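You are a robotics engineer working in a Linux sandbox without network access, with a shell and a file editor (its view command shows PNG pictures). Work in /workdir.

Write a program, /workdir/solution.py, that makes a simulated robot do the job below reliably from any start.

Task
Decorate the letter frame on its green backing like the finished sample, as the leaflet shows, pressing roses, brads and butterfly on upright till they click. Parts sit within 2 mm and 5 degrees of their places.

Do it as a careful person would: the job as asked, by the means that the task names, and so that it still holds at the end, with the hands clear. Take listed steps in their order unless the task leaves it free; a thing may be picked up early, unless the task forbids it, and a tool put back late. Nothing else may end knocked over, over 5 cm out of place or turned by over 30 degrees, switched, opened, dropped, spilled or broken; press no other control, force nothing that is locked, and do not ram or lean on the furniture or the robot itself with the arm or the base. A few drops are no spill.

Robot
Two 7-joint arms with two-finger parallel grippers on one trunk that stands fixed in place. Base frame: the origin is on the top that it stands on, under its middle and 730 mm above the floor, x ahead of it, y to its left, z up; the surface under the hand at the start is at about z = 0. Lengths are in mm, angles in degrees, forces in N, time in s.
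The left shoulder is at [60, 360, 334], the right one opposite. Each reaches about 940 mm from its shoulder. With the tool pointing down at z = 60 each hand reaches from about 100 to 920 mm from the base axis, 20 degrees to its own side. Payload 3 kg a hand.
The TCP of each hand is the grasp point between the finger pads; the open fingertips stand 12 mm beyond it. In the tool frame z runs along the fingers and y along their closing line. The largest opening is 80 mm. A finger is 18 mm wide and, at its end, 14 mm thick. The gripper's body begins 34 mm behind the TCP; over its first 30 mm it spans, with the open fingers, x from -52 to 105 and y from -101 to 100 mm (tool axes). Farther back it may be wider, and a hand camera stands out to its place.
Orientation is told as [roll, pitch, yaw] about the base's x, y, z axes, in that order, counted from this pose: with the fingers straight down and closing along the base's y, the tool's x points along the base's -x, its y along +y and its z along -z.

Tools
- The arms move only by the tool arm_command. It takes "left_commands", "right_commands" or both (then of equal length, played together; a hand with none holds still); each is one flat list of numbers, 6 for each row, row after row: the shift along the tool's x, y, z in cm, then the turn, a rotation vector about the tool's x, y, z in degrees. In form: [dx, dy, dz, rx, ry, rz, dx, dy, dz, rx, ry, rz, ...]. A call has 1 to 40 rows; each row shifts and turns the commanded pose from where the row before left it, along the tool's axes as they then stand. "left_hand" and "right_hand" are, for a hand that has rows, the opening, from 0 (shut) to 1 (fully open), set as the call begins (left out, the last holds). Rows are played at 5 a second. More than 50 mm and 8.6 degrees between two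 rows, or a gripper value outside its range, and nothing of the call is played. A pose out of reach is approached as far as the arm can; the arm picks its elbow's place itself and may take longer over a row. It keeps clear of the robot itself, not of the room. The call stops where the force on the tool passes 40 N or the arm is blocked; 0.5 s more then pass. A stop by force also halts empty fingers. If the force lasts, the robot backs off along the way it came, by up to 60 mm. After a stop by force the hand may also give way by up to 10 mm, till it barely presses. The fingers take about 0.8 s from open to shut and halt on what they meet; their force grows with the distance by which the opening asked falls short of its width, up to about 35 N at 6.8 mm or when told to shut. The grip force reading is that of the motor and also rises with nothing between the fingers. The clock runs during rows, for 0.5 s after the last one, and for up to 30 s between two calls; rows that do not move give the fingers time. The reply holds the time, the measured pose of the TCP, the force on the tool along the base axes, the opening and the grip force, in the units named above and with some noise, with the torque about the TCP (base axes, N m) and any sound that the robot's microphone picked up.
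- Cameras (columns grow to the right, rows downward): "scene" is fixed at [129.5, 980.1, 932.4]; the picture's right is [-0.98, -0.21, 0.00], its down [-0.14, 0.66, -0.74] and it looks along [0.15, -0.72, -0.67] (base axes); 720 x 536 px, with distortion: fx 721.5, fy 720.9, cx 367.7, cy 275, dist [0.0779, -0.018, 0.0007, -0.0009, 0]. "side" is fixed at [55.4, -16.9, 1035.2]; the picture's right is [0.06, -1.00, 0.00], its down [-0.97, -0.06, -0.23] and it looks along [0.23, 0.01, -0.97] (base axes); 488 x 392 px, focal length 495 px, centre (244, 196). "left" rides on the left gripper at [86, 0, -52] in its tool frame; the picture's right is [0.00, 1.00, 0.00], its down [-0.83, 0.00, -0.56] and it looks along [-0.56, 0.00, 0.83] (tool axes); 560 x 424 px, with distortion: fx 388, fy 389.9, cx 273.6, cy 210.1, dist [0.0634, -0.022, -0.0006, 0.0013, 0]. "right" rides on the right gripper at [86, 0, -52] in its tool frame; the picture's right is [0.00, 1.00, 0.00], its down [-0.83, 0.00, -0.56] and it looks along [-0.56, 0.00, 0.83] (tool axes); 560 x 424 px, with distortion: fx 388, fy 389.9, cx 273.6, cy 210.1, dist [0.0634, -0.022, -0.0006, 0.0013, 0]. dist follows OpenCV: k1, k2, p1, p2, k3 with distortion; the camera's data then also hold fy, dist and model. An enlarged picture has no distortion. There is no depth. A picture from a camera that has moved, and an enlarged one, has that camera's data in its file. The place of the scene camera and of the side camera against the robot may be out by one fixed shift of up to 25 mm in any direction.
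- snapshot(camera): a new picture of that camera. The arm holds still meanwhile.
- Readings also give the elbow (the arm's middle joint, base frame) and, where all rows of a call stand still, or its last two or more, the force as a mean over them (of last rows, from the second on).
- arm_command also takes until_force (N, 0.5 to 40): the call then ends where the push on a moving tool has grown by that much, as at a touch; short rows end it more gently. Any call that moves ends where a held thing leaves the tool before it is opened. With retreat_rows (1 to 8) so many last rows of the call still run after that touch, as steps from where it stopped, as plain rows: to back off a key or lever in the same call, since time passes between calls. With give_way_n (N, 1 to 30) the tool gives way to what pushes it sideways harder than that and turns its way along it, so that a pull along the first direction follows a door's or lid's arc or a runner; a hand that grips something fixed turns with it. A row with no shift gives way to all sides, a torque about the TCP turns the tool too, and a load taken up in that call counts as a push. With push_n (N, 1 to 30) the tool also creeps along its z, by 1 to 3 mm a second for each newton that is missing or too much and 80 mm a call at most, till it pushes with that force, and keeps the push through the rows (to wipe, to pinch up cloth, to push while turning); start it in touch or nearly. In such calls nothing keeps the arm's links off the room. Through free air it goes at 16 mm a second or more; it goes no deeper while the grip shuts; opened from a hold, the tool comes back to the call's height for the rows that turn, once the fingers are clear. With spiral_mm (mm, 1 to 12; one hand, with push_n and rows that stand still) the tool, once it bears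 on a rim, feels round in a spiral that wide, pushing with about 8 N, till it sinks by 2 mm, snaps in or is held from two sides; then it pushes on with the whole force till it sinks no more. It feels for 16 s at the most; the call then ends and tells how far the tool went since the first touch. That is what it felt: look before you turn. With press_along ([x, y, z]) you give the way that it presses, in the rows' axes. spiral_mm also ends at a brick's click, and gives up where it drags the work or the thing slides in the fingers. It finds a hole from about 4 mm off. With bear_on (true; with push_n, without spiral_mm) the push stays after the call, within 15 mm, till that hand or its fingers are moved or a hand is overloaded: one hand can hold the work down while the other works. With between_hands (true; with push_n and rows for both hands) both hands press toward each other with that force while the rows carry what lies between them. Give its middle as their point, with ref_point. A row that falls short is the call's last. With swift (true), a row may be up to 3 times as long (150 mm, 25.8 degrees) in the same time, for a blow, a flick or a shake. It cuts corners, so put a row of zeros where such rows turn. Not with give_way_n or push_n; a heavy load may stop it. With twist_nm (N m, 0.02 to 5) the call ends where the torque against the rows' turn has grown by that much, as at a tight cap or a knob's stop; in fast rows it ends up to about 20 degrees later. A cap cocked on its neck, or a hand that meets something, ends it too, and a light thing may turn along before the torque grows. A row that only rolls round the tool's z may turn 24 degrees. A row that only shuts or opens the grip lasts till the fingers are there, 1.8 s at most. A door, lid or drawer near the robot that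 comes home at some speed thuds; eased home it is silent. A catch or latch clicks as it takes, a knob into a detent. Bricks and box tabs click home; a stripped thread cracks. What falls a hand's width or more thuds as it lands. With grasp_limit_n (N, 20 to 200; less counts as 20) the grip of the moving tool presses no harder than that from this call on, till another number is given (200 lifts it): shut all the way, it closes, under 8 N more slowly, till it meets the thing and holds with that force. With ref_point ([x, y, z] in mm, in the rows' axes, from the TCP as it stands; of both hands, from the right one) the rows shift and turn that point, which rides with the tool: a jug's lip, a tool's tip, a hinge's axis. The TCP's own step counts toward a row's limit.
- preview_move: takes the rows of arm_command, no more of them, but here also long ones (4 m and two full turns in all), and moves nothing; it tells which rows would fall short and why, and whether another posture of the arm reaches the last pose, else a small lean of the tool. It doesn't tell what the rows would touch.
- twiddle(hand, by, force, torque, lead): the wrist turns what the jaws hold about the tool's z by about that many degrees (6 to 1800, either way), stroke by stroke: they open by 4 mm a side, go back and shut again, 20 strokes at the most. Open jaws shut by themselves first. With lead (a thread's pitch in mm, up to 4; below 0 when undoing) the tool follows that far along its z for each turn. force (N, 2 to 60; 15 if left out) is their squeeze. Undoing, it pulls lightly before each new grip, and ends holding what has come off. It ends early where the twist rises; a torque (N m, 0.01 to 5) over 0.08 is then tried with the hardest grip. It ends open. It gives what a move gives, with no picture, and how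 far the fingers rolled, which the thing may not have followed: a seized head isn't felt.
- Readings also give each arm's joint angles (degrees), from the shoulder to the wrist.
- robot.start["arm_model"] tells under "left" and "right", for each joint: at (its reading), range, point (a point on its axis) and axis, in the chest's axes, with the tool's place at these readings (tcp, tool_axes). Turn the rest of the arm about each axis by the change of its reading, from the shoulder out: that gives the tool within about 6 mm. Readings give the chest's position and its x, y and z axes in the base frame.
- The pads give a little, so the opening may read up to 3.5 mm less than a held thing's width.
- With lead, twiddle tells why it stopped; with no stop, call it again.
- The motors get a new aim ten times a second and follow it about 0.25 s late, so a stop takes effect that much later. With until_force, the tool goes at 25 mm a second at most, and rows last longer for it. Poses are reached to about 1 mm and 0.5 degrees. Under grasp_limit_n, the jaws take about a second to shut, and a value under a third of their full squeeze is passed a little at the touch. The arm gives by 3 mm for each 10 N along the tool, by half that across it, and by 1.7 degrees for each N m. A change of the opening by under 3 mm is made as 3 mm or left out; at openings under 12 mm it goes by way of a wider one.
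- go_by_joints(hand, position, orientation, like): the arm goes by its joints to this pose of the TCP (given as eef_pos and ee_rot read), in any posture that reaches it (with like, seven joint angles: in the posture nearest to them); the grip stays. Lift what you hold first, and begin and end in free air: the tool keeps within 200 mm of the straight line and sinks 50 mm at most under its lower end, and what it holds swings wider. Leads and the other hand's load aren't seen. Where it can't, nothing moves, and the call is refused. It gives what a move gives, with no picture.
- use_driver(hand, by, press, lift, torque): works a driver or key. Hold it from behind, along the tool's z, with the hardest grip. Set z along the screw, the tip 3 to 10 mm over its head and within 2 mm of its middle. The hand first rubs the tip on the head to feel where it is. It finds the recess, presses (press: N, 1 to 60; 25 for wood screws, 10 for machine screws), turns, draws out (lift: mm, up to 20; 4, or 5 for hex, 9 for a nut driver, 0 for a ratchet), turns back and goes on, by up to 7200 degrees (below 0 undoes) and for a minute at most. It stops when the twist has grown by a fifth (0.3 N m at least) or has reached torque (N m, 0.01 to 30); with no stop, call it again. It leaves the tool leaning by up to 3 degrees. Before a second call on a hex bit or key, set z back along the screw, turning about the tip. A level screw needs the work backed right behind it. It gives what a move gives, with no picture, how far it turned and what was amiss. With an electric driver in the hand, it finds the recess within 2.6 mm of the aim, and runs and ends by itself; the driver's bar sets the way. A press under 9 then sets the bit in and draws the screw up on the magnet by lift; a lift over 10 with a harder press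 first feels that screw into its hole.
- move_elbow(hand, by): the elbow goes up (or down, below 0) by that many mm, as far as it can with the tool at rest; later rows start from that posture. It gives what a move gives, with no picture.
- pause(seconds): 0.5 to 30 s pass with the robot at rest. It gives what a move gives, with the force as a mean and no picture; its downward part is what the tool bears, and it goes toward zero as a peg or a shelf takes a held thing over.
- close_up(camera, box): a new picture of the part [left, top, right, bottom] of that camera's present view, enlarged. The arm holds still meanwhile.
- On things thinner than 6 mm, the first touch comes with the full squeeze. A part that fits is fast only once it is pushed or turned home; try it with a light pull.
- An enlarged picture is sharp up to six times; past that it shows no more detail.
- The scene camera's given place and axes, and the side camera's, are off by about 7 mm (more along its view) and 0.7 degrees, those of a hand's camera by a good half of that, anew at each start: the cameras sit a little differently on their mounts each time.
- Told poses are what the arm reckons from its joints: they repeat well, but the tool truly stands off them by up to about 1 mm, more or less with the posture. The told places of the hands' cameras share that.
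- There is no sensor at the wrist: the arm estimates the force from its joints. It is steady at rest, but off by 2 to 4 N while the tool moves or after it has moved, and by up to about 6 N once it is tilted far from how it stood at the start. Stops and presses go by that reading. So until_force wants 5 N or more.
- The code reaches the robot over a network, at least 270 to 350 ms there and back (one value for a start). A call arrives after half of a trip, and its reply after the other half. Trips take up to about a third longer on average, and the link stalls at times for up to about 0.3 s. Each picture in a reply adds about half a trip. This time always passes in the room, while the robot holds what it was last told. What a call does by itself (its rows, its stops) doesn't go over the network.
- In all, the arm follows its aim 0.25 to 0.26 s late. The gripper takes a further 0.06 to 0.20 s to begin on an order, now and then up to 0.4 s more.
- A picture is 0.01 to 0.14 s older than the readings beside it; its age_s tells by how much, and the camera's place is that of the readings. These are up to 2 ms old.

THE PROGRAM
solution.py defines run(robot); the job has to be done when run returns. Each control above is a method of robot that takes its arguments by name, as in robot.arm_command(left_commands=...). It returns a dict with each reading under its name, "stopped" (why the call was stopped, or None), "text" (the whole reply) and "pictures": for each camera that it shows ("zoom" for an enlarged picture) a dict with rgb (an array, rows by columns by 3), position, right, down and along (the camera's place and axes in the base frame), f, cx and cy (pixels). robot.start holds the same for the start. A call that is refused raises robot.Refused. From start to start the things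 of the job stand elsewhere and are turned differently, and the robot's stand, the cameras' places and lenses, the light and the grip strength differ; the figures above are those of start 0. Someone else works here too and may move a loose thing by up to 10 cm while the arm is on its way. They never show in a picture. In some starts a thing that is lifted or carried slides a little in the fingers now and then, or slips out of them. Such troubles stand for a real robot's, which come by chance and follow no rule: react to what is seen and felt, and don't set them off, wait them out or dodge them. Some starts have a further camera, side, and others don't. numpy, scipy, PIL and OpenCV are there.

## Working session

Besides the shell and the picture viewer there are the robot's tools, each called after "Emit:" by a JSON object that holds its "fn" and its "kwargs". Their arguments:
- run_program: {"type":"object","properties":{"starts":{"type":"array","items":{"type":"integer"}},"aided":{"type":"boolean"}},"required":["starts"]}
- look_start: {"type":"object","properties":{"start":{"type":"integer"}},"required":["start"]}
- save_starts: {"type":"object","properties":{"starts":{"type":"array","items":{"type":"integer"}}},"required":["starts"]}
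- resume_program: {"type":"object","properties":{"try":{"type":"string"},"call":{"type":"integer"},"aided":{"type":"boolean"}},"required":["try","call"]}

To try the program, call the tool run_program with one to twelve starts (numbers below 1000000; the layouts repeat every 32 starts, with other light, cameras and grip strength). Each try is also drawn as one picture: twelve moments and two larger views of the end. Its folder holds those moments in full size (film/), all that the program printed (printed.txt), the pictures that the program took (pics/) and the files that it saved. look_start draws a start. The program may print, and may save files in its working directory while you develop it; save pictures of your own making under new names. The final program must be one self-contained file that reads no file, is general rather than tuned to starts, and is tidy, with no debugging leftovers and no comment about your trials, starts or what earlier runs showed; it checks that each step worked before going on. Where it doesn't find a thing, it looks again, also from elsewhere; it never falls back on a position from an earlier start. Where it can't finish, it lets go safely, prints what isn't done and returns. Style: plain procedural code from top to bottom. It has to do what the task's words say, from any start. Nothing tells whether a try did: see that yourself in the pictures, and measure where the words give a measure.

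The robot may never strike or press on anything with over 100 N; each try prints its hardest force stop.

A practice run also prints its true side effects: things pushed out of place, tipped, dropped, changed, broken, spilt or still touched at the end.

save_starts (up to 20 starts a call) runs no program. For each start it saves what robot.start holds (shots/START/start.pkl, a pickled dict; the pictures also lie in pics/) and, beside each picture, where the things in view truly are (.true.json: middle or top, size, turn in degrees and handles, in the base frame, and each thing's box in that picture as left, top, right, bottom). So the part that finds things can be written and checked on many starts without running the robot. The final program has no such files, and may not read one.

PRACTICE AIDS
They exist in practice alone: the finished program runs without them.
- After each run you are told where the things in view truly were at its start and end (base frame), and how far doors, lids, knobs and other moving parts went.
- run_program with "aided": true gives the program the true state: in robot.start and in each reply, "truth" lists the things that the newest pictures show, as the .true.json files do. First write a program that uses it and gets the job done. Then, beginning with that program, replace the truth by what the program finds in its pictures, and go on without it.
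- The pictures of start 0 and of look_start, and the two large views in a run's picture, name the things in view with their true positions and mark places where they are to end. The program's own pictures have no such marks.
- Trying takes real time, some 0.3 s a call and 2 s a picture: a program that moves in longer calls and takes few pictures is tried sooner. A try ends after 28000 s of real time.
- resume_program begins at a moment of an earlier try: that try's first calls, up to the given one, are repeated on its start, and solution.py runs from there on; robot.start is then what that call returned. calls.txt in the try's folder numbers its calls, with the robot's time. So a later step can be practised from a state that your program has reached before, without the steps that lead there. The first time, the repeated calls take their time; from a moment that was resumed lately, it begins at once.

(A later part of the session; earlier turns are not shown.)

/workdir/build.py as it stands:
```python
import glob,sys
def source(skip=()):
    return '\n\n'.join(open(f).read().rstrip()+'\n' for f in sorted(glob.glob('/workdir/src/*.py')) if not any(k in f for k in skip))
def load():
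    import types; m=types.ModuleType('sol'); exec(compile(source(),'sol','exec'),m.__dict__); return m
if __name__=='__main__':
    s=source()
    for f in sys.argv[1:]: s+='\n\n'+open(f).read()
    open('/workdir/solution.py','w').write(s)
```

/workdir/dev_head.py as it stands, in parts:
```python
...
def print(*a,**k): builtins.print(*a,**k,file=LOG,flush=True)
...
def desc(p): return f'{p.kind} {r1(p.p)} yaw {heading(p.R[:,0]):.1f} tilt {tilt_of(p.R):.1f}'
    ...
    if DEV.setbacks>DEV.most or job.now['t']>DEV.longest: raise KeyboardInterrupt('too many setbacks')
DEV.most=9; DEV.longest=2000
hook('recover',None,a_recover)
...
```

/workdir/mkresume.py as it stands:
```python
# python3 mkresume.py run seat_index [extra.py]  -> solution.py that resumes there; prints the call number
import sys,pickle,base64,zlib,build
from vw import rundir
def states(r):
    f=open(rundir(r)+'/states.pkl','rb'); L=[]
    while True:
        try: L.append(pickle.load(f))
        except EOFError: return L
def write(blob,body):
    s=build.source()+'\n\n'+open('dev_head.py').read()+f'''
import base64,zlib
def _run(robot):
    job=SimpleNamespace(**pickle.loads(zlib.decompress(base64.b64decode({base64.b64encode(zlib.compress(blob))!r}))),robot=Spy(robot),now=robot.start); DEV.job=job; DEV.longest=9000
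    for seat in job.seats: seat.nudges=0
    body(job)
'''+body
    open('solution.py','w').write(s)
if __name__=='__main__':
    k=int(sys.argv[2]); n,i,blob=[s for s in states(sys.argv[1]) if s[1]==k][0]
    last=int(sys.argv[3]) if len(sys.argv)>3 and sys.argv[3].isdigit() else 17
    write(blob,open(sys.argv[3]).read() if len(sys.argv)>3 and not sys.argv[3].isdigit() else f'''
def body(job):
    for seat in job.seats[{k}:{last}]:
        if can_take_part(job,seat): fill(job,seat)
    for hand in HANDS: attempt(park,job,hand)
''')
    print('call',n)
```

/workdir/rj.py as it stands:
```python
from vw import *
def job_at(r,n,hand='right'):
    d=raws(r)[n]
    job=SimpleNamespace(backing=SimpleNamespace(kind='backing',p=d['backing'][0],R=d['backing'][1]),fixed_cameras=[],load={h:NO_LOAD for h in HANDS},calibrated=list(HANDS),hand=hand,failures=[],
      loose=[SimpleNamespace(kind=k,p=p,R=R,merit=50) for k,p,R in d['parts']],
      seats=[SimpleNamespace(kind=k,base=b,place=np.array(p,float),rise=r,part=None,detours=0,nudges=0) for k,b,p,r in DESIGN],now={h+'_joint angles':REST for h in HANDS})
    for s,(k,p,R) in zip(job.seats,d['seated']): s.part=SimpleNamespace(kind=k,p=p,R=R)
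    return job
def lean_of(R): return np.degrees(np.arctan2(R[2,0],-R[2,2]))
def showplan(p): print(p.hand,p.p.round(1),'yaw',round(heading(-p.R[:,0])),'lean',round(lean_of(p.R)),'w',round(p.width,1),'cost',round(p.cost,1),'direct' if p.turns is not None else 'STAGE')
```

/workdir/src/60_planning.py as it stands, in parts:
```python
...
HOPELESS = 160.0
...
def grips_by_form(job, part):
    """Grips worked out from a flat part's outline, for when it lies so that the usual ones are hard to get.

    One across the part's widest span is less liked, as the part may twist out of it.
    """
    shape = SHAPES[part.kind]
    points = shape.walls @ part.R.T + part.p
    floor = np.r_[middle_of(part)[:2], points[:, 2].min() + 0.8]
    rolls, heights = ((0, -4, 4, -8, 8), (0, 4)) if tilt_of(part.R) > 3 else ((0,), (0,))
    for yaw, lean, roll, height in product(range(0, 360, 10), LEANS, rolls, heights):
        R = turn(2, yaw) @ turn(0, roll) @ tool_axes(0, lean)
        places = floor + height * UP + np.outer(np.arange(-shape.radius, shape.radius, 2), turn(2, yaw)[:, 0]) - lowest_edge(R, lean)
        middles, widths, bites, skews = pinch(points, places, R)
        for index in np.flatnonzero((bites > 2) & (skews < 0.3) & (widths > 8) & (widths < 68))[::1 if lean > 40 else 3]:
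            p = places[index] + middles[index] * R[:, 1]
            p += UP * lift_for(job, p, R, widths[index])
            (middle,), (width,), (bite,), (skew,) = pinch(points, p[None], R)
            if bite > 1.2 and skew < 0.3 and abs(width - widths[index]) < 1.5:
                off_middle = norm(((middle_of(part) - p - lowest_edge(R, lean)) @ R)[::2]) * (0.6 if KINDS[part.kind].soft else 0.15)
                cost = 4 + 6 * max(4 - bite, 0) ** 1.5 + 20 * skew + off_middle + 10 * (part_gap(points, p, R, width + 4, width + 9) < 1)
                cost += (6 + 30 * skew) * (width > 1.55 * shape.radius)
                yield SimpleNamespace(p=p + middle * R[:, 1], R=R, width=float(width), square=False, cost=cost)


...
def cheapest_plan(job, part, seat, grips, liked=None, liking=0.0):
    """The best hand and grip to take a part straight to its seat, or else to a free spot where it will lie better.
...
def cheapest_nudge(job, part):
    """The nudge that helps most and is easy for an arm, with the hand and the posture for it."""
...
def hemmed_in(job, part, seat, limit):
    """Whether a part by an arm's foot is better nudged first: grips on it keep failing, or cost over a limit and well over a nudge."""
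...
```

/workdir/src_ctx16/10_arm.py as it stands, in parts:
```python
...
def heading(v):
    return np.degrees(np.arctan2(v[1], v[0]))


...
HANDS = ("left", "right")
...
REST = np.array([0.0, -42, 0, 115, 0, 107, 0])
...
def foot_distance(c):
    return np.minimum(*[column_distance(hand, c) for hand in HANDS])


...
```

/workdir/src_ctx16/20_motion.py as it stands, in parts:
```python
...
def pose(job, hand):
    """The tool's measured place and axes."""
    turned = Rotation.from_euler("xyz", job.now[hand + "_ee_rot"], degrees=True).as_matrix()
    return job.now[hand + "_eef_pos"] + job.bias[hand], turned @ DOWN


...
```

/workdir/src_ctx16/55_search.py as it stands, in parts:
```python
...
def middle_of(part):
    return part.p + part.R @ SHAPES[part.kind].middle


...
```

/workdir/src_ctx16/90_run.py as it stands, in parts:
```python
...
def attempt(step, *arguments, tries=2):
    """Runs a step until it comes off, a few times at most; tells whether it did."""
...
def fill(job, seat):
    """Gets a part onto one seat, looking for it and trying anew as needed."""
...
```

```bash
cd /workdir && sed -i 's/cost = 4 + 6 \* max(4 - bite, 0)/cost = 7 + 6 * max(4 - bite, 0)/' src/60_planning.py && sed -i 's/if can_take_part(job,seat): fill/fill/' mkresume.py && cat > t54.py <<'EOF'
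from rj import *
from mkresume import states
for r,k in (('039_start271',1),('039_start303',1),('039_start289',1),('039_start288',1),('040_start344',4),('040_start340',4),('040_start336',4),('040_start338',4),('040_start325',4)):
    n,i,blob=[s for s in states(r) if s[1]==k][0]
    job=SimpleNamespace(**pickle.loads(blob),now={h+'_joint angles':REST for h in HANDS}); seat=job.seats[k]
    b=[p for p in job.loose if p.kind==seat.kind][0]
    print(r,desc(b),'foot',round(foot_distance(middle_of(b))),'hemmed',hemmed_in(job,b,seat,140),hemmed_in(job,b,seat,55))
    for g in (usual_grips,grips_by_form):
        p=cheapest_plan(job,b,seat,g(job,b))
        if p.cost<HOPELESS: showplan(p)
        else: print('none')
    if foot_distance(middle_of(b))<47:
        q=cheapest_nudge(job,b)
        if q.cost<HOPELESS: print('nudge',q.hand,q.p,q.end,q.opening,round(heading(-q.R[:,0])),round(lean_of(q.R)),round(q.cost))
EOF
python3 t54.py; for r in 039_start271 039_start303 039_start289; do echo == $r; grep "^plan curled\|^nudge curled\|^Setback\|SEAT curled" runs/$r/log.txt | head -22 | cut -c1-150; done
```

```text
039_start271 curled swirl [ 172.3 -280.1    0.1] yaw -166.2 tilt 12.0 m25 s0.43 o0.11 foot 33 hemmed False True
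none
left [ 166.4 -278.8   19.4] yaw 45 lean 49 w 57.4 cost 103.3 STAGE
nudge left [ 174.32 -267.03   21.74] [ 151.86 -228.04   21.74] 80 30 42 29
039_start303 curled swirl [ 170.8 -282.6    6.3] yaw -168.7 tilt 14.2 m66 s0.62 o0.06 foot 30 hemmed False False
none
left [ 166.3 -278.4   22. ] yaw 31 lean 49 w 58.3 cost 47.3 STAGE
nudge left [ 170.17 -272.75   24.85] [ 158.59 -229.27   24.85] 80 15 49 29
039_start289 curled swirl [ 163.3 -424.1    0.4] yaw -163.2 tilt 10.1 m47 s0.53 o0.08 foot 21 hemmed False False
none
right [ 164.5 -441.5   19.6] yaw -80 lean 52 w 27.1 cost 43.2 STAGE
nudge right [ 167.57 -448.42   21.47] [ 155.86 -491.87   21.47] 80 -15 49 56
039_start288 curled swirl [ 195.2 -358.5    0.5] yaw 146.5 tilt 7.3 m101 s0.82 o0.13 foot 34 hemmed False False
none
right [ 191.3 -356.4   19.4] yaw -15 lean 52 w 58.3 cost 39.0 STAGE
nudge left [ 207.93 -386.91   21.79] [ 230.7  -425.73   21.79] 80 30 39 59
040_start344 butterfly [174.1 292.    0.2] yaw 24.9 tilt 1.0 m102 s0.73 o0.04 foot 29 hemmed False False
left [178.3 292.9  21.5] yaw 25 lean 53 w 26.5 cost 32.2 STAGE
right [194.  300.   21.3] yaw 0 lean 52 w 34.6 cost 35.6 STAGE
nudge right [181.27 280.36  21.47] [181.16 235.36  21.47] 80 0 49 24
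040_start340 butterfly [211.  428.2   6. ] yaw 109.2 tilt 8.8 m98 s0.75 o0.13 foot 66 hemmed False False
none
left [222.1 430.6  23.9] yaw 25 lean 54 w 40.4 cost 27.2 STAGE
040_start336 butterfly [183.2 330.4   5.9] yaw -55.3 tilt 4.3 m98 s0.71 o0.04 foot 23 hemmed False False
right [183.6 326.9  25. ] yaw -53 lean 50 w 26.5 cost 84.8 STAGE
right [207.3 318.8  24.8] yaw -20 lean 49 w 14.9 cost 30.0 STAGE
nudge right [195.46 342.03  21.49] [218.27 380.82  21.49] 80 -30 49 17
040_start338 butterfly [213.4 302.5   5.8] yaw -75.9 tilt 8.1 m103 s0.76 o0.02 foot 61 hemmed False False
right [214.6 303.8  25.8] yaw -80 lean 24 w 26.5 cost 25.9 STAGE
right [208.5 301.2  24.3] yaw 10 lean 45 w 40.5 cost 28.0 STAGE
040_start325 butterfly [211.3 346.1   5.8] yaw -97.0 tilt 8.2 m106 s0.77 o0.01 foot 51 hemmed False False
none
right [206.1 346.6  24. ] yaw -10 lean 52 w 40.4 cost 27.6 STAGE
== 039_start271
plan curled swirl right [175.5,-292.1,20.5] yaw 55 lean 49 w 25.6 cost 67.6 STAGE
plan curled swirl right [168.0,-278.2,22.8] yaw 40 lean 49 w 58.1 cost 49.1 STAGE
plan curled swirl right [165.1,-278.5,21.9] yaw 31 lean 49 w 58.2 cost 51.7 STAGE
nudge curled swirl [170.6,-282.7,4.8] yaw -169.2 tilt 23.5 left [168.3,-273.5,21.6] [156.7,-230.1,21.6] o 80 yaw 15 lean 45 cost 30.5
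nudge curled swirl [171.0,-282.7,5.1] yaw -169.6 tilt 23.7 left [168.7,-273.6,21.6] [157.1,-230.1,21.6] o 80 yaw 15 lean 45 cost 28.8
plan curled swirl right [157.1,-266.5,21.7] yaw 89 lean 48 w 28.5 cost 35.8 STAGE
plan curled swirl left [154.8,-254.0,19.0] yaw 16 lean 45 w 58.8 cost 32.7 STAGE
plan curled swirl left [155.3,-254.3,19.0] yaw 16 lean 45 w 58.8 cost 13.6 STAGE
plan curled swirl left [154.5,-254.7,21.6] yaw 30 lean 45 w 58.0 cost 30.3 STAGE
Setback: the fingers did not close on the curled swirl as they should
plan curled swirl right [156.9,-266.4,21.6] yaw 90 lean 45 w 28.8 cost 54.8 STAGE
plan curled swirl right [151.2,-250.2,21.5] yaw 103 lean 56 w 12.3 cost 51.2 STAGE
plan curled swirl right [151.3,-251.2,21.1] yaw 100 lean 54 w 12.3 cost 24.0 STAGE
plan curled swirl left [195.8,-247.6,28.1] yaw 20 lean 45 w 26.0 cost 36.8 STAGE
plan curled swirl left [196.5,-247.4,28.1] yaw 20 lean 45 w 26.0 cost 43.3 STAGE
plan curled swirl left [194.6,-248.2,28.1] yaw 20 lean 45 w 26.0 cost 41.2 STAGE
plan curled swirl left [297.5,-47.5,22.4] yaw -144 lean 1 w 28.5 cost 1.2 direct
plan curled swirl left [298.0,-46.8,22.5] yaw -142 lean 0 w 28.5 cost -6.8 direct
plan curled swirl left [297.7,-47.1,20.9] yaw -142 lean 0 w 28.5 cost -12.8 direct
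SEAT curled swirl [-65.0,70.0,8.0] t 498.9 real 1024 cpu 218 call 197 OK [0.0,0.0,0.0] yaw 0.3 tilt 0.0 [0.0,0.0,0.3] s0.89 
Setback: the teal rose has slipped out of the fingers
Setback: the teal rose has slipped out of the fingers
== 039_start303
plan curled swirl left [166.3,-278.4,22.0] yaw 31 lean 49 w 58.3 cost 37.3 STAGE
plan curled swirl left [165.4,-278.2,21.0] yaw 35 lean 49 w 58.3 cost 37.2 STAGE
plan curled swirl left [165.4,-276.6,21.8] yaw 31 lean 49 w 57.8 cost 56.7 STAGE
nudge curled swirl [169.6,-282.4,3.7] yaw -168.8 tilt 23.8 left [167.3,-273.2,21.6] [155.7,-229.7,21.6] o 80 yaw 15 lean 45 cost 33.6
nudge curled swirl [170.1,-282.3,4.0] yaw -169.6 tilt 24.1 left [167.7,-273.2,21.6] [156.1,-229.7,21.6] o 80 yaw 15 lean 45 cost 32.5
plan curled swirl left [154.4,-254.3,18.9] yaw 16 lean 45 w 58.7 cost 32.6 STAGE
plan curled swirl left [154.1,-254.4,18.9] yaw 16 lean 45 w 58.7 cost 24.4 STAGE
plan curled swirl left [154.3,-255.3,21.6] yaw 20 lean 45 w 58.6 cost 37.5 STAGE
plan curled swirl left [196.0,-307.5,25.3] yaw 60 lean 45 w 26.7 cost 35.7 STAGE
plan curled swirl left [195.5,-309.4,25.4] yaw 60 lean 45 w 26.8 cost 24.4 STAGE
plan curled swirl left [195.6,-309.4,22.4] yaw 60 lean 45 w 26.8 cost 22.7 STAGE
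plan curled swirl left [244.2,-31.7,21.6] yaw -111 lean 0 w 12.3 cost 1.6 direct
plan curled swirl left [244.5,-30.8,21.7] yaw -111 lean -1 w 12.3 cost -6.5 direct
plan curled swirl left [244.3,-31.2,21.0] yaw -111 lean 0 w 12.3 cost -12.1 direct
SEAT curled swirl [-65.0,70.0,8.0] t 469.7 real 1038 cpu 236 call 177 OK [0.0,0.0,0.0] yaw 0.2 tilt 0.0 [0.0,0.0,0.2] s0.78 
Setback: the collar has slipped out of the fingers
Setback: the collar has missed its peg
== 039_start289
plan curled swirl right [164.5,-441.5,19.6] yaw -80 lean 52 w 27.1 cost 40.2 STAGE
plan curled swirl right [164.3,-440.0,19.5] yaw -80 lean 52 w 27.3 cost 55.7 STAGE
plan curled swirl right [164.3,-440.5,19.6] yaw -80 lean 52 w 27.1 cost 33.6 STAGE
plan curled swirl right [202.6,-461.5,28.4] yaw -12 lean 35 w 12.3 cost 28.8 STAGE
plan curled swirl right [210.4,-459.2,24.1] yaw -24 lean 52 w 12.3 cost 20.0 STAGE
plan curled swirl right [210.8,-458.8,23.5] yaw -27 lean 52 w 12.3 cost 11.7 STAGE
plan curled swirl right [345.0,-46.8,22.9] yaw 138 lean 1 w 28.5 cost 1.8 direct
plan curled swirl right [345.5,-48.3,22.5] yaw 137 lean 0 w 28.5 cost -5.7 direct
plan curled swirl right [345.3,-47.9,20.9] yaw 137 lean 0 w 28.5 cost -11.9 direct
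SEAT curled swirl [-65.0,70.0,8.0] t 345.7 real 786 cpu 134 call 154 OK [0.0,0.0,0.0] yaw 0.1 tilt 0.0 [0.0,0.0,0.1] s0.84 
Setback: the collar has missed its peg
Setback: the collar has slipped out of the fingers
Setback: the fingers did not close on the teal rose as they should
```

```bash
cd /workdir && cat > body_b.py <<'EOF'

def body(job):
    job.aim={h:pose(job,h) for h in HANDS}; job.hand='right'; DEV.most=12
    fill(job,job.seats[4])
    for hand in HANDS: attempt(park,job,hand)
EOF
python3 mkresume.py 040_start344 4 body_b.py; sed -n '284,288p' runs/040_start344/calls.txt | cut -c1-150
```

```text
call 277
284 575.5 s arm_command
285 577.1 s arm_command
286 579.6 s arm_command
287 611.8 s go_by_joints
288 612.8 s arm_command
```

Emit:
{"fn": "resume_program", "kwargs": {"try": "040_start344", "call": 286}}

```text
start 344: the program ran to its end; ended at 1161 s after 153 calls; force stops 0; side effects: none; picture: runs/041_start344/film.png
truly, at the start (base frame, mm): crackled frame middle [347.0, 368.0, 16.0], turned 19.0 degrees; dotted letter middle [460.0, -174.0, 13.0], turned -5.0 degrees; curled swirl middle [438.0, -272.0, 11.0], turned 82.0 degrees; long swirl middle [431.0, -361.0, 9.0], turned 65.0 degrees; leaf collar middle [197.0, -345.0, 10.0], turned 153.0 degrees; leaf collar middle [310.0, -206.0, 10.0], turned -3.0 degrees; cream frame rose middle [345.0, -325.0, 16.0], turned -90.0 degrees; pink frame rose middle [295.0, -138.0, 16.0], turned 41.0 degrees; teal frame rose middle [217.0, -219.0, 15.0], turned -6.0 degrees; teal frame rose middle [171.0, -132.0, 15.0], turned 49.0 degrees; teal frame rose middle [287.0, -327.0, 15.0], turned 173.0 degrees; bronze butterfly middle [176.0, 293.0, 13.0], turned 24.0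 degrees; brass letter brad middle [229.0, 213.0, 12.0], turned 81.0 degrees; steel letter brad middle [475.0, 144.0, 12.0], turned 5.0 degrees; steel letter brad middle [140.0, -9.0, 6.0], turned -52.0 degrees; pearl brad middle [486.0, 63.0, 14.0], turned 76.0 degrees
truly, at the end (base frame, mm): crackled frame middle [350.0, -4.0, 25.0], turned -90.0 degrees; dotted letter middle [354.0, -5.0, 21.0], turned -90.0 degrees; curled swirl middle [421.0, 58.0, 27.0], turned -90.0 degrees; long swirl middle [289.0, -67.0, 27.0], turned -89.0 degrees; leaf collar middle [197.0, -345.0, 10.0], turned 153.0 degrees; leaf collar middle [310.0, -206.0, 10.0], turned -3.0 degrees; cream frame rose middle [345.0, -325.0, 16.0], turned -90.0 degrees; pink frame rose middle [295.0, -138.0, 16.0], turned 41.0 degrees; teal frame rose middle [217.0, -219.0, 15.0], turned -6.0 degrees; teal frame rose middle [171.0, -132.0, 15.0], turned 49.0 degrees; teal frame rose middle [287.0, -327.0, 15.0], turned 173.0 degrees; bronze butterfly middle [432.0, -4.0, 29.0], turned -90.0 degrees; brass letter brad middle [229.0, 213.0, 12.0], turned 81.0 degrees; steel letter brad middle [475.0, 144.0, 12.0], turned 5.0 degrees; steel letter brad middle [140.0, -9.0, 6.0], turned -52.0 degrees; pearl brad middle [486.0, 63.0, 14.0], turned 76.0 degrees
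```

```bash
cd /workdir; grep -v "^ident\|go_ " runs/041_start344/log.txt | cut -c1-190 | head -130
```

```text
plan butterfly left [178.3,292.9,21.5] yaw 25 lean 53 w 26.5 cost 32.2 STAGE
  [5] t595.6 arm l [238.9,321.2,125.9] [-0.5,53.0,24.5] F[1.8,-1.4,1.6] o70.1/0.0   
plan butterfly left [178.4,313.8,22.7] yaw 0 lean 54 w 40.4 cost 29.3 STAGE
  [7] t601.4 arm l [198.6,314.2,63.0] [0.4,54.1,0.5] F[1.5,0.7,0.0] o48.9/0.0  {'left_hand': 0.61} 
measure [1, 2] butterfly [159.7,313.2,-0.4] yaw 91.6 tilt 3.1 s0.79 moved [-2.4,-0.56,-5.74] [-1.7,3.4,0.3]
plan butterfly left [174.0,312.8,21.3] yaw -10 lean 52 w 39.9 cost 108.5 STAGE
  [9] t633.5 arm l [249.3,313.8,133.1] [0.4,53.9,0.5] F[-0.1,-1.4,2.1] o48.9/0.1   
nudge butterfly [159.7,313.2,-0.4] yaw 91.6 tilt 3.1 right [182.3,348.1,22.7] [170.5,304.7,22.7] o 0 yaw -15 lean 54 cost 84.3
  [14] t648.8 arm r [248.2,329.2,126.5] [0.3,54.2,-14.9] F[-0.4,-0.2,-1.8] o52.9/0.0   
nudge butterfly [160.4,314.3,-0.3] yaw 91.2 tilt 2.3 right [182.9,348.8,22.7] [171.2,305.4,22.7] o 0 yaw -15 lean 54 cost 82.7
  [17] t655.9 arm r [248.7,330.2,126.4] [0.3,54.2,-14.9] F[-0.7,-0.4,-2.2] o52.9/0.0   
  [18] t657.5 arm r [202.7,342.2,63.4] [0.1,54.0,-14.9] F[-0.1,-0.4,-1.9] o4.0/0.2  {'right_hand': 0.0} 
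  [19] t660.6 arm r [183.4,347.8,22.9] [0.1,53.9,-14.9] F[-0.2,-0.9,-1.3] o0.0/16.6  {'until_force': 8.0} 
  [20] t664.4 arm r [171.2,304.3,23.4] [0.2,53.9,-14.9] F[-1.8,-0.4,-2.3] o0.0/16.6  {'until_force': 15} 
  [21] t665.4 arm r [172.2,306.9,23.7] [0.1,53.9,-14.9] F[-2.0,-1.7,-2.4] o0.0/16.9   
  [22] t667.7 arm r [194.3,300.5,68.3] [0.1,53.9,-14.9] F[-0.1,0.0,-1.9] o0.0/17.2   
  [23] t669.9 arm r [194.2,300.5,68.2] [0.1,53.9,-14.9] F[-0.1,0.0,-1.6] o80.0/0.1  {'right_hand': 1.0} 
  [24] t671.5 arm r [241.1,288.0,133.6] [0.1,53.9,-14.9] F[-2.1,0.0,-1.7] o80.0/0.0   
plan butterfly right [154.1,280.0,22.7] yaw -30 lean 54 w 40.2 cost 57.9 STAGE
  [27] t688.8 arm r [213.5,244.9,126.7] [0.1,54.3,-29.6] F[0.1,0.0,-1.7] o80.0/0.1   
Setback: there is no way to grip the butterfly
  [32] t727.1 arm l [157.6,248.2,338.7] [-0.1,34.1,-65.0] F[2.1,-0.7,1.1] o48.9/0.2   
plan butterfly left [153.8,279.8,22.7] yaw -30 lean 54 w 40.2 cost 58.1 STAGE
  [38] t749.5 arm l [212.7,245.3,126.8] [0.5,54.0,-29.7] F[1.2,1.5,2.3] o48.9/0.1   
plan butterfly left [134.4,264.4,18.9] yaw -85 lean 54 w 34.3 cost 127.5 STAGE
  [41] t783.0 arm l [153.5,198.4,122.3] [-6.7,53.9,-85.4] F[1.5,0.9,1.2] o48.9/0.1   
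plan butterfly left [147.4,263.8,22.7] yaw -60 lean 54 w 14.1 cost 45.3 STAGE
  [43] t812.7 arm l [157.1,246.3,63.0] [0.2,53.9,-59.9] F[1.2,-2.2,1.1] o22.7/0.0  {'left_hand': 0.29} 
measure [9, 10] butterfly [140.0,286.2,-1.0] yaw 67.0 tilt 3.3 s0.79 moved [-0.34,0.49,-0.89] [1.3,-0.0,0.0]
settle butterfly [140.6,285.8,-0.0] yaw 66.9 tilt 0.0
plan butterfly left [153.6,279.5,22.7] yaw -30 lean 54 w 40.2 cost 57.5 STAGE
  [45] t822.4 arm l [182.1,201.9,133.3] [0.2,53.9,-60.1] F[1.5,0.0,0.8] o22.7/0.1   
  [47] t825.1 arm l [212.4,245.2,126.3] [0.2,54.0,-29.8] F[1.1,-1.8,0.6] o22.7/0.1   
plan butterfly left [134.5,264.5,18.9] yaw -85 lean 54 w 34.3 cost 127.9 STAGE
  [50] t858.7 arm l [153.4,199.0,122.7] [-6.7,53.9,-85.4] F[0.8,-0.2,-0.5] o22.7/0.0   
Setback: there is no way to grip the butterfly
  [52] t868.1 arm l [153.4,199.0,122.7] [-6.7,53.9,-85.4] F[0.8,-0.3,-0.4] o30.7/0.2  {'left_hand': 0.38} 
  [53] t869.4 arm l [157.4,179.0,132.8] [-6.7,53.9,-85.4] F[-0.2,1.5,1.3] o30.7/0.2   
  [55] t872.4 arm l [154.5,186.2,295.1] [-0.1,45.1,-82.0] F[0.4,-0.8,0.4] o30.7/0.1   
plan butterfly left [154.1,279.6,22.7] yaw -30 lean 54 w 40.2 cost 57.5 STAGE
  [59] t890.5 arm l [213.3,245.0,126.3] [0.5,53.9,-29.6] F[-1.3,1.2,0.3] o30.7/0.1   
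Setback: there is no way to grip the butterfly
  [61] t922.7 arm l [213.3,245.0,126.2] [0.5,53.9,-29.6] F[-1.5,1.2,0.3] o38.6/0.0  {'left_hand': 0.48} 
  [63] t925.8 arm l [172.2,191.1,295.4] [-0.1,45.0,-71.1] F[0.6,0.3,0.4] o38.6/0.0   
nudge butterfly [139.9,285.6,-0.0] yaw 67.8 tilt 6.7 right [143.5,265.8,22.7] [120.9,226.9,22.7] o 80 yaw -30 lean 54 cost 84.9
  [70] t968.3 arm r [202.3,231.1,127.0] [0.3,53.9,-29.7] F[0.0,-0.7,-1.4] o80.0/0.1   
nudge butterfly [139.6,286.7,-0.6] yaw 67.2 tilt 5.7 right [143.1,266.8,22.7] [120.5,227.9,22.7] o 80 yaw -30 lean 54 cost 86.0
  [73] t975.2 arm r [201.4,231.8,127.0] [0.3,53.9,-29.7] F[-0.2,-1.2,-1.8] o80.0/0.1   
  [74] t976.9 arm r [160.9,255.6,63.0] [0.2,54.0,-30.1] F[-0.9,-1.7,-2.4] o80.0/0.1  {'right_hand': 1.0} 
  [75] t979.9 arm r [143.5,266.1,23.1] [0.2,54.0,-30.1] F[0.7,-0.7,-1.0] o80.0/0.1  {'until_force': 8.0} 
  [76] t983.7 arm r [121.5,226.7,23.4] [0.2,54.0,-30.1] F[0.4,-0.1,-2.2] o80.0/0.1  {'until_force': 15} 
  [77] t985.0 arm r [123.8,229.4,23.4] [0.2,54.0,-30.1] F[-0.7,-1.3,-2.2] o80.0/0.2   
  [78] t987.0 arm r [144.0,217.6,67.7] [0.2,53.9,-30.1] F[0.6,-0.9,-3.4] o80.0/0.1   
  [79] t988.7 arm r [143.9,217.7,67.6] [0.2,54.0,-30.1] F[0.6,-1.1,-3.5] o80.0/0.0  {'right_hand': 1.0} 
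  [80] t990.3 arm r [185.1,192.7,133.7] [0.2,53.9,-30.1] F[0.1,-0.3,-2.9] o80.0/0.1   
plan butterfly left [121.0,248.9,16.7] yaw -80 lean 54 w 40.4 cost 36.1 STAGE
  [86] t1012.9 arm l [133.2,181.7,120.6] [0.0,54.0,-80.2] F[1.6,0.0,0.2] o38.6/0.1   
plan butterfly left [120.8,248.7,16.7] yaw -80 lean 54 w 40.4 cost 26.7 STAGE
  [88] t1030.9 arm l [124.1,228.4,57.6] [-0.1,54.1,-80.2] F[-0.4,0.8,0.5] o48.7/0.1  {'left_hand': 0.61} 
measure [20, 21] butterfly [117.3,265.3,-0.9] yaw 12.9 tilt 4.4 s0.78 moved [-0.21,0.03,-0.47] [0.0,0.1,-0.1]
settle butterfly [117.5,264.3,-0.0] yaw 13.1 tilt 0.0
plan butterfly left [120.5,250.3,16.7] yaw -80 lean 54 w 40.4 cost 21.1 STAGE
  [90] t1043.5 arm l [120.4,249.9,16.9] [0.0,54.0,-80.2] F[1.0,-1.1,2.0] o48.7/0.1  {'until_force': 8.0, 'left_hand': 0.61} 
  [91] t1046.1 arm l [120.4,249.9,17.0] [0.0,54.0,-80.2] F[1.0,-1.0,2.4] o40.1/22.4  {'grasp_limit_n': 25, 'left_hand': 0.41} 
hold 22 butterfly shift [-0.24,0.04,0.08] turn [-0.5,0.9,-0.6] s0.81 at [-5.2,-0.4,22.0] axis [0.8,-0.014,-0.6]
  [93] t1052.0 arm l [210.8,250.1,27.4] [-0.1,54.0,-80.2] F[0.2,0.2,-0.4] o40.1/22.2   
  [94] t1053.2 arm l [210.6,250.1,23.4] [-0.1,54.0,-80.2] F[1.3,-0.2,-0.3] o40.1/21.9  {'until_force': 8.0} 
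  [95] t1054.9 arm l [210.6,250.1,23.5] [-0.1,54.0,-80.2] F[1.3,-0.2,-0.2] o46.2/0.0  {'left_hand': 0.58} 
  [96] t1056.9 arm l [215.1,227.8,67.9] [0.0,54.0,-80.2] F[-0.4,-1.0,0.2] o46.2/0.1   
  [97] t1058.6 arm l [222.8,180.8,133.1] [0.0,54.0,-80.2] F[0.9,-0.6,-1.4] o46.2/0.1   
plan butterfly right [209.8,263.6,25.5] yaw 14 lean 44 w 26.5 cost 25.6 STAGE
  [103] t1076.0 arm r [268.5,274.5,136.5] [1.3,44.2,14.2] F[1.5,-0.2,-1.6] o80.0/0.1   
plan butterfly right [210.5,264.5,25.1] yaw 12 lean 47 w 26.5 cost 16.6 STAGE
  [105] t1078.4 arm r [228.5,268.4,66.8] [-1.2,47.3,12.5] F[0.9,0.4,-1.4] o39.5/0.6  {'right_hand': 0.45} 
measure [23, 24] butterfly [208.1,264.6,7.0] yaw 13.2 tilt 1.6 s0.80 moved [0.48,-0.1,1.2] [-0.1,-1.2,-0.1]
settle butterfly [208.1,264.8,6.0] yaw 13.2 tilt 0.0
plan butterfly right [210.5,264.2,25.4] yaw 13 lean 45 w 26.5 cost 10.6 STAGE
  [107] t1082.8 arm r [211.0,263.6,25.7] [0.1,45.1,13.5] F[1.0,-0.6,-1.7] o35.9/0.0  {'until_force': 8.0, 'right_hand': 0.45} 
  [108] t1085.4 arm r [211.2,263.6,25.8] [0.1,45.1,13.4] F[0.8,-0.6,-1.5] o23.3/17.2  {'grasp_limit_n': 25, 'right_hand': 0.24} 
hold 25 butterfly shift [-0.17,-0.89,0.15] turn [0.2,-1.5,0.5] s0.74 at [-12.1,0.1,15.5] axis [0.727,0.009,-0.687]
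  [110] t1088.4 arm r [259.4,275.0,135.1] [0.0,45.2,13.4] F[0.2,0.4,-2.1] o23.3/16.9   
  [111] t1089.5 arm r [259.6,275.0,135.2] [0.1,45.1,13.4] F[0.5,0.4,-2.2] o23.3/17.3   
hold 26 butterfly shift [0.02,-0.02,0.15] turn [-0.5,-0.2,-0.6] s0.79 at [-12.1,0.2,15.7] axis [0.729,-0.003,-0.685]
lay [323.1,234.2,25.8] yaw -30 lean 47 tilt 0
  [114] t1094.1 arm r [376.9,202.2,134.9] [0.3,46.6,-29.7] F[-0.2,-0.7,-2.4] o23.3/17.0   
  [115] t1095.7 arm r [323.1,233.5,71.0] [0.3,46.6,-29.6] F[1.7,-1.4,-1.4] o23.3/17.1   
  [116] t1099.0 arm r [323.3,233.4,26.1] [0.3,46.6,-29.7] F[1.2,-0.6,-0.5] o23.3/17.0  {'until_force': 8.0} 
  [117] t1100.6 arm r [323.5,233.4,26.3] [0.3,46.6,-29.7] F[1.2,-0.5,-0.5] o29.4/0.0  {'right_hand': 0.37} 
  [118] t1102.8 arm r [340.6,223.0,71.7] [0.3,46.6,-29.7] F[1.2,-1.0,-1.7] o29.4/0.1   
  [119] t1104.5 arm r [377.0,201.8,135.0] [0.3,46.6,-29.7] F[1.1,-0.6,-2.9] o29.4/0.0   
plan butterfly right [319.8,235.0,25.1] yaw 150 lean 0 w 26.5 cost 6.0 direct
  [122] t1110.6 arm r [306.9,241.2,155.8] [-0.3,-0.1,149.7] F[0.9,-0.7,-2.1] o29.4/0.1   
plan butterfly right [319.5,235.1,25.3] yaw 150 lean 0 w 26.5 cost -2.0 direct
  [124] t1112.9 arm r [319.6,235.3,70.6] [0.7,0.2,150.3] F[1.0,-0.3,-1.5] o36.3/0.1  {'right_hand': 0.45} 
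measure [27, 28] butterfly [320.0,235.5,6.9] yaw -29.3 tilt 2.2 s0.75 moved [0.03,-0.2,0.6] [-0.6,1.5,0.2]
settle butterfly [320.1,235.9,6.0] yaw -29.5 tilt 0.0
plan butterfly right [319.5,235.0,25.0] yaw 150 lean 0 w 26.5 cost -8.0 direct
  [126] t1117.1 arm r [319.8,234.5,25.7] [0.2,0.1,150.2] F[1.1,-0.9,-0.5] o36.3/0.2  {'until_force': 8.0, 'right_hand': 0.45} 
  [127] t1119.7 arm r [319.9,234.3,25.5] [0.2,0.1,150.3] F[1.0,-1.0,-0.1] o25.8/22.6  {'grasp_limit_n': 25, 'right_hand': 0.0} 
hold 29 butterfly shift [0.01,0.17,-0.33] turn [-0.0,-0.2,-0.1] s0.77 at [-0.0,-1.0,18.7] axis [0.006,0.003,-1.0]
  [129] t1122.7 arm r [307.3,242.3,145.3] [0.2,0.1,150.3] F[1.0,-0.3,-1.5] o25.8/22.1   
  [131] t1125.8 arm r [430.9,9.7,170.9] [0.4,0.2,89.4] F[0.9,0.0,-0.8] o25.8/22.3   
base [30] frame [349.46,-3.88,14.01] -90.4 moved [-0.42,0.31,0.06] s0.82
  [133] t1127.9 arm r [429.2,-5.6,85.9] [0.3,0.2,89.4] F[-0.9,-0.8,-1.0] o25.8/22.1   
base [30, 31] frame [349.51,-4.03,13.93] -90.4 moved [0.05,-0.14,-0.07] s0.78
hold 32 butterfly shift [0.01,0.04,-0.02] turn [0.1,0.2,-0.1] s0.79 at [-0.0,-1.0,18.7] axis [0.002,0.005,-1.0]
goal [429.9,-5.4,41.1]
  [136] t1132.5 arm r [430.2,-4.9,42.3] [0.2,0.1,89.4] F[0.2,-1.0,3.9] o25.8/22.7  {'until_force': 8.0} 
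  [137] t1135.0 arm r [430.1,-4.9,42.4] [0.3,0.2,89.4] F[0.6,0.0,-1.2] o31.7/0.1  {'right_hand': 0.4} 
  [138] t1137.0 arm r [429.9,-5.4,91.8] [0.3,0.2,89.4] F[0.8,-0.6,-0.3] o31.7/0.0   
  [140] t1139.1 arm r [430.0,10.5,145.4] [0.4,0.2,89.4] F[1.0,-0.2,-1.8] o31.7/0.1   
measure [33, 34] butterfly [430.8,-4.0,23.0] yaw -90.1 tilt 1.6 s0.73 moved [-0.05,0.06,-0.15] [-0.3,-1.5,0.1]
inspect butterfly [430.7,-4.1,23.1] yaw -90.2 tilt 1.3 s0.72 [0.5,1.5,0.2] 
  [142] t1141.8 arm r [430.6,-4.6,71.8] [0.0,0.1,89.4] F[1.1,0.8,-0.8] o0.0/0.1  {'right_hand': 0.0} 
  [143] t1144.3 arm r [430.4,-4.4,50.3] [0.0,0.1,89.4] F[0.7,-1.7,0.7] o0.0/0.0  {'until_force': 8.0} stopped in row 8 (right hand): the force on the tool changed by as much as was asked; th
  [144] t1145.9 arm r [430.6,-4.3,50.1] [0.0,0.1,89.4] F[-0.9,-3.3,6.6] o0.0/0.2   
  [145] t1147.6 arm r [430.9,-4.1,50.0] [0.0,0.1,89.4] F[-3.0,-5.3,14.4] o0.0/0.1   
  [146] t1149.2 arm r [430.8,-4.3,49.1] [-0.1,0.1,89.4] F[-2.3,-5.1,19.5] o0.0/0.7   heard: snap 
  [147] t1150.7 arm r [430.9,-4.2,49.1] [0.0,0.1,89.4] F[-0.3,-2.4,5.3] o0.0/0.5   
  [148] t1152.7 arm r [431.2,-4.1,98.5] [0.0,0.1,89.4] F[1.2,0.4,-0.4] o0.0/0.1   
  [149] t1154.7 arm r [431.2,-4.0,98.3] [0.0,0.1,89.4] F[1.2,0.6,-0.5] o49.6/0.1  {'right_hand': 0.62} 
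  [151] t1156.7 arm r [430.6,11.2,146.0] [0.0,0.1,89.4] F[1.5,-1.4,-1.2] o49.6/0.0   
measure [35, 36] butterfly [431.3,-3.7,22.1] yaw -90.2 tilt 1.9 s0.73 moved [0.59,0.38,-0.91] [-0.3,-0.5,-0.0]
inspect butterfly [431.2,-3.7,22.0] yaw -90.2 tilt 1.6 s0.73 [1.1,0.6,0.2] clicked
SEAT butterfly [0.0,81.0,8.0] t 1156.7 real 1406 cpu 402 call 152 OK [0.0,0.0,0.0] yaw 0.2 tilt 0.0 [0.0,0.0,0.2] s0.73 
```

```bash
cd /workdir && sed -i 's/DEV.most=9; DEV.longest=2000/DEV.most=14; DEV.longest=2600/' dev_head.py && python3 build.py dev_head.py && python3 -c "import ast;ast.parse(open('solution.py').read())"
```

```text
(no output)
```

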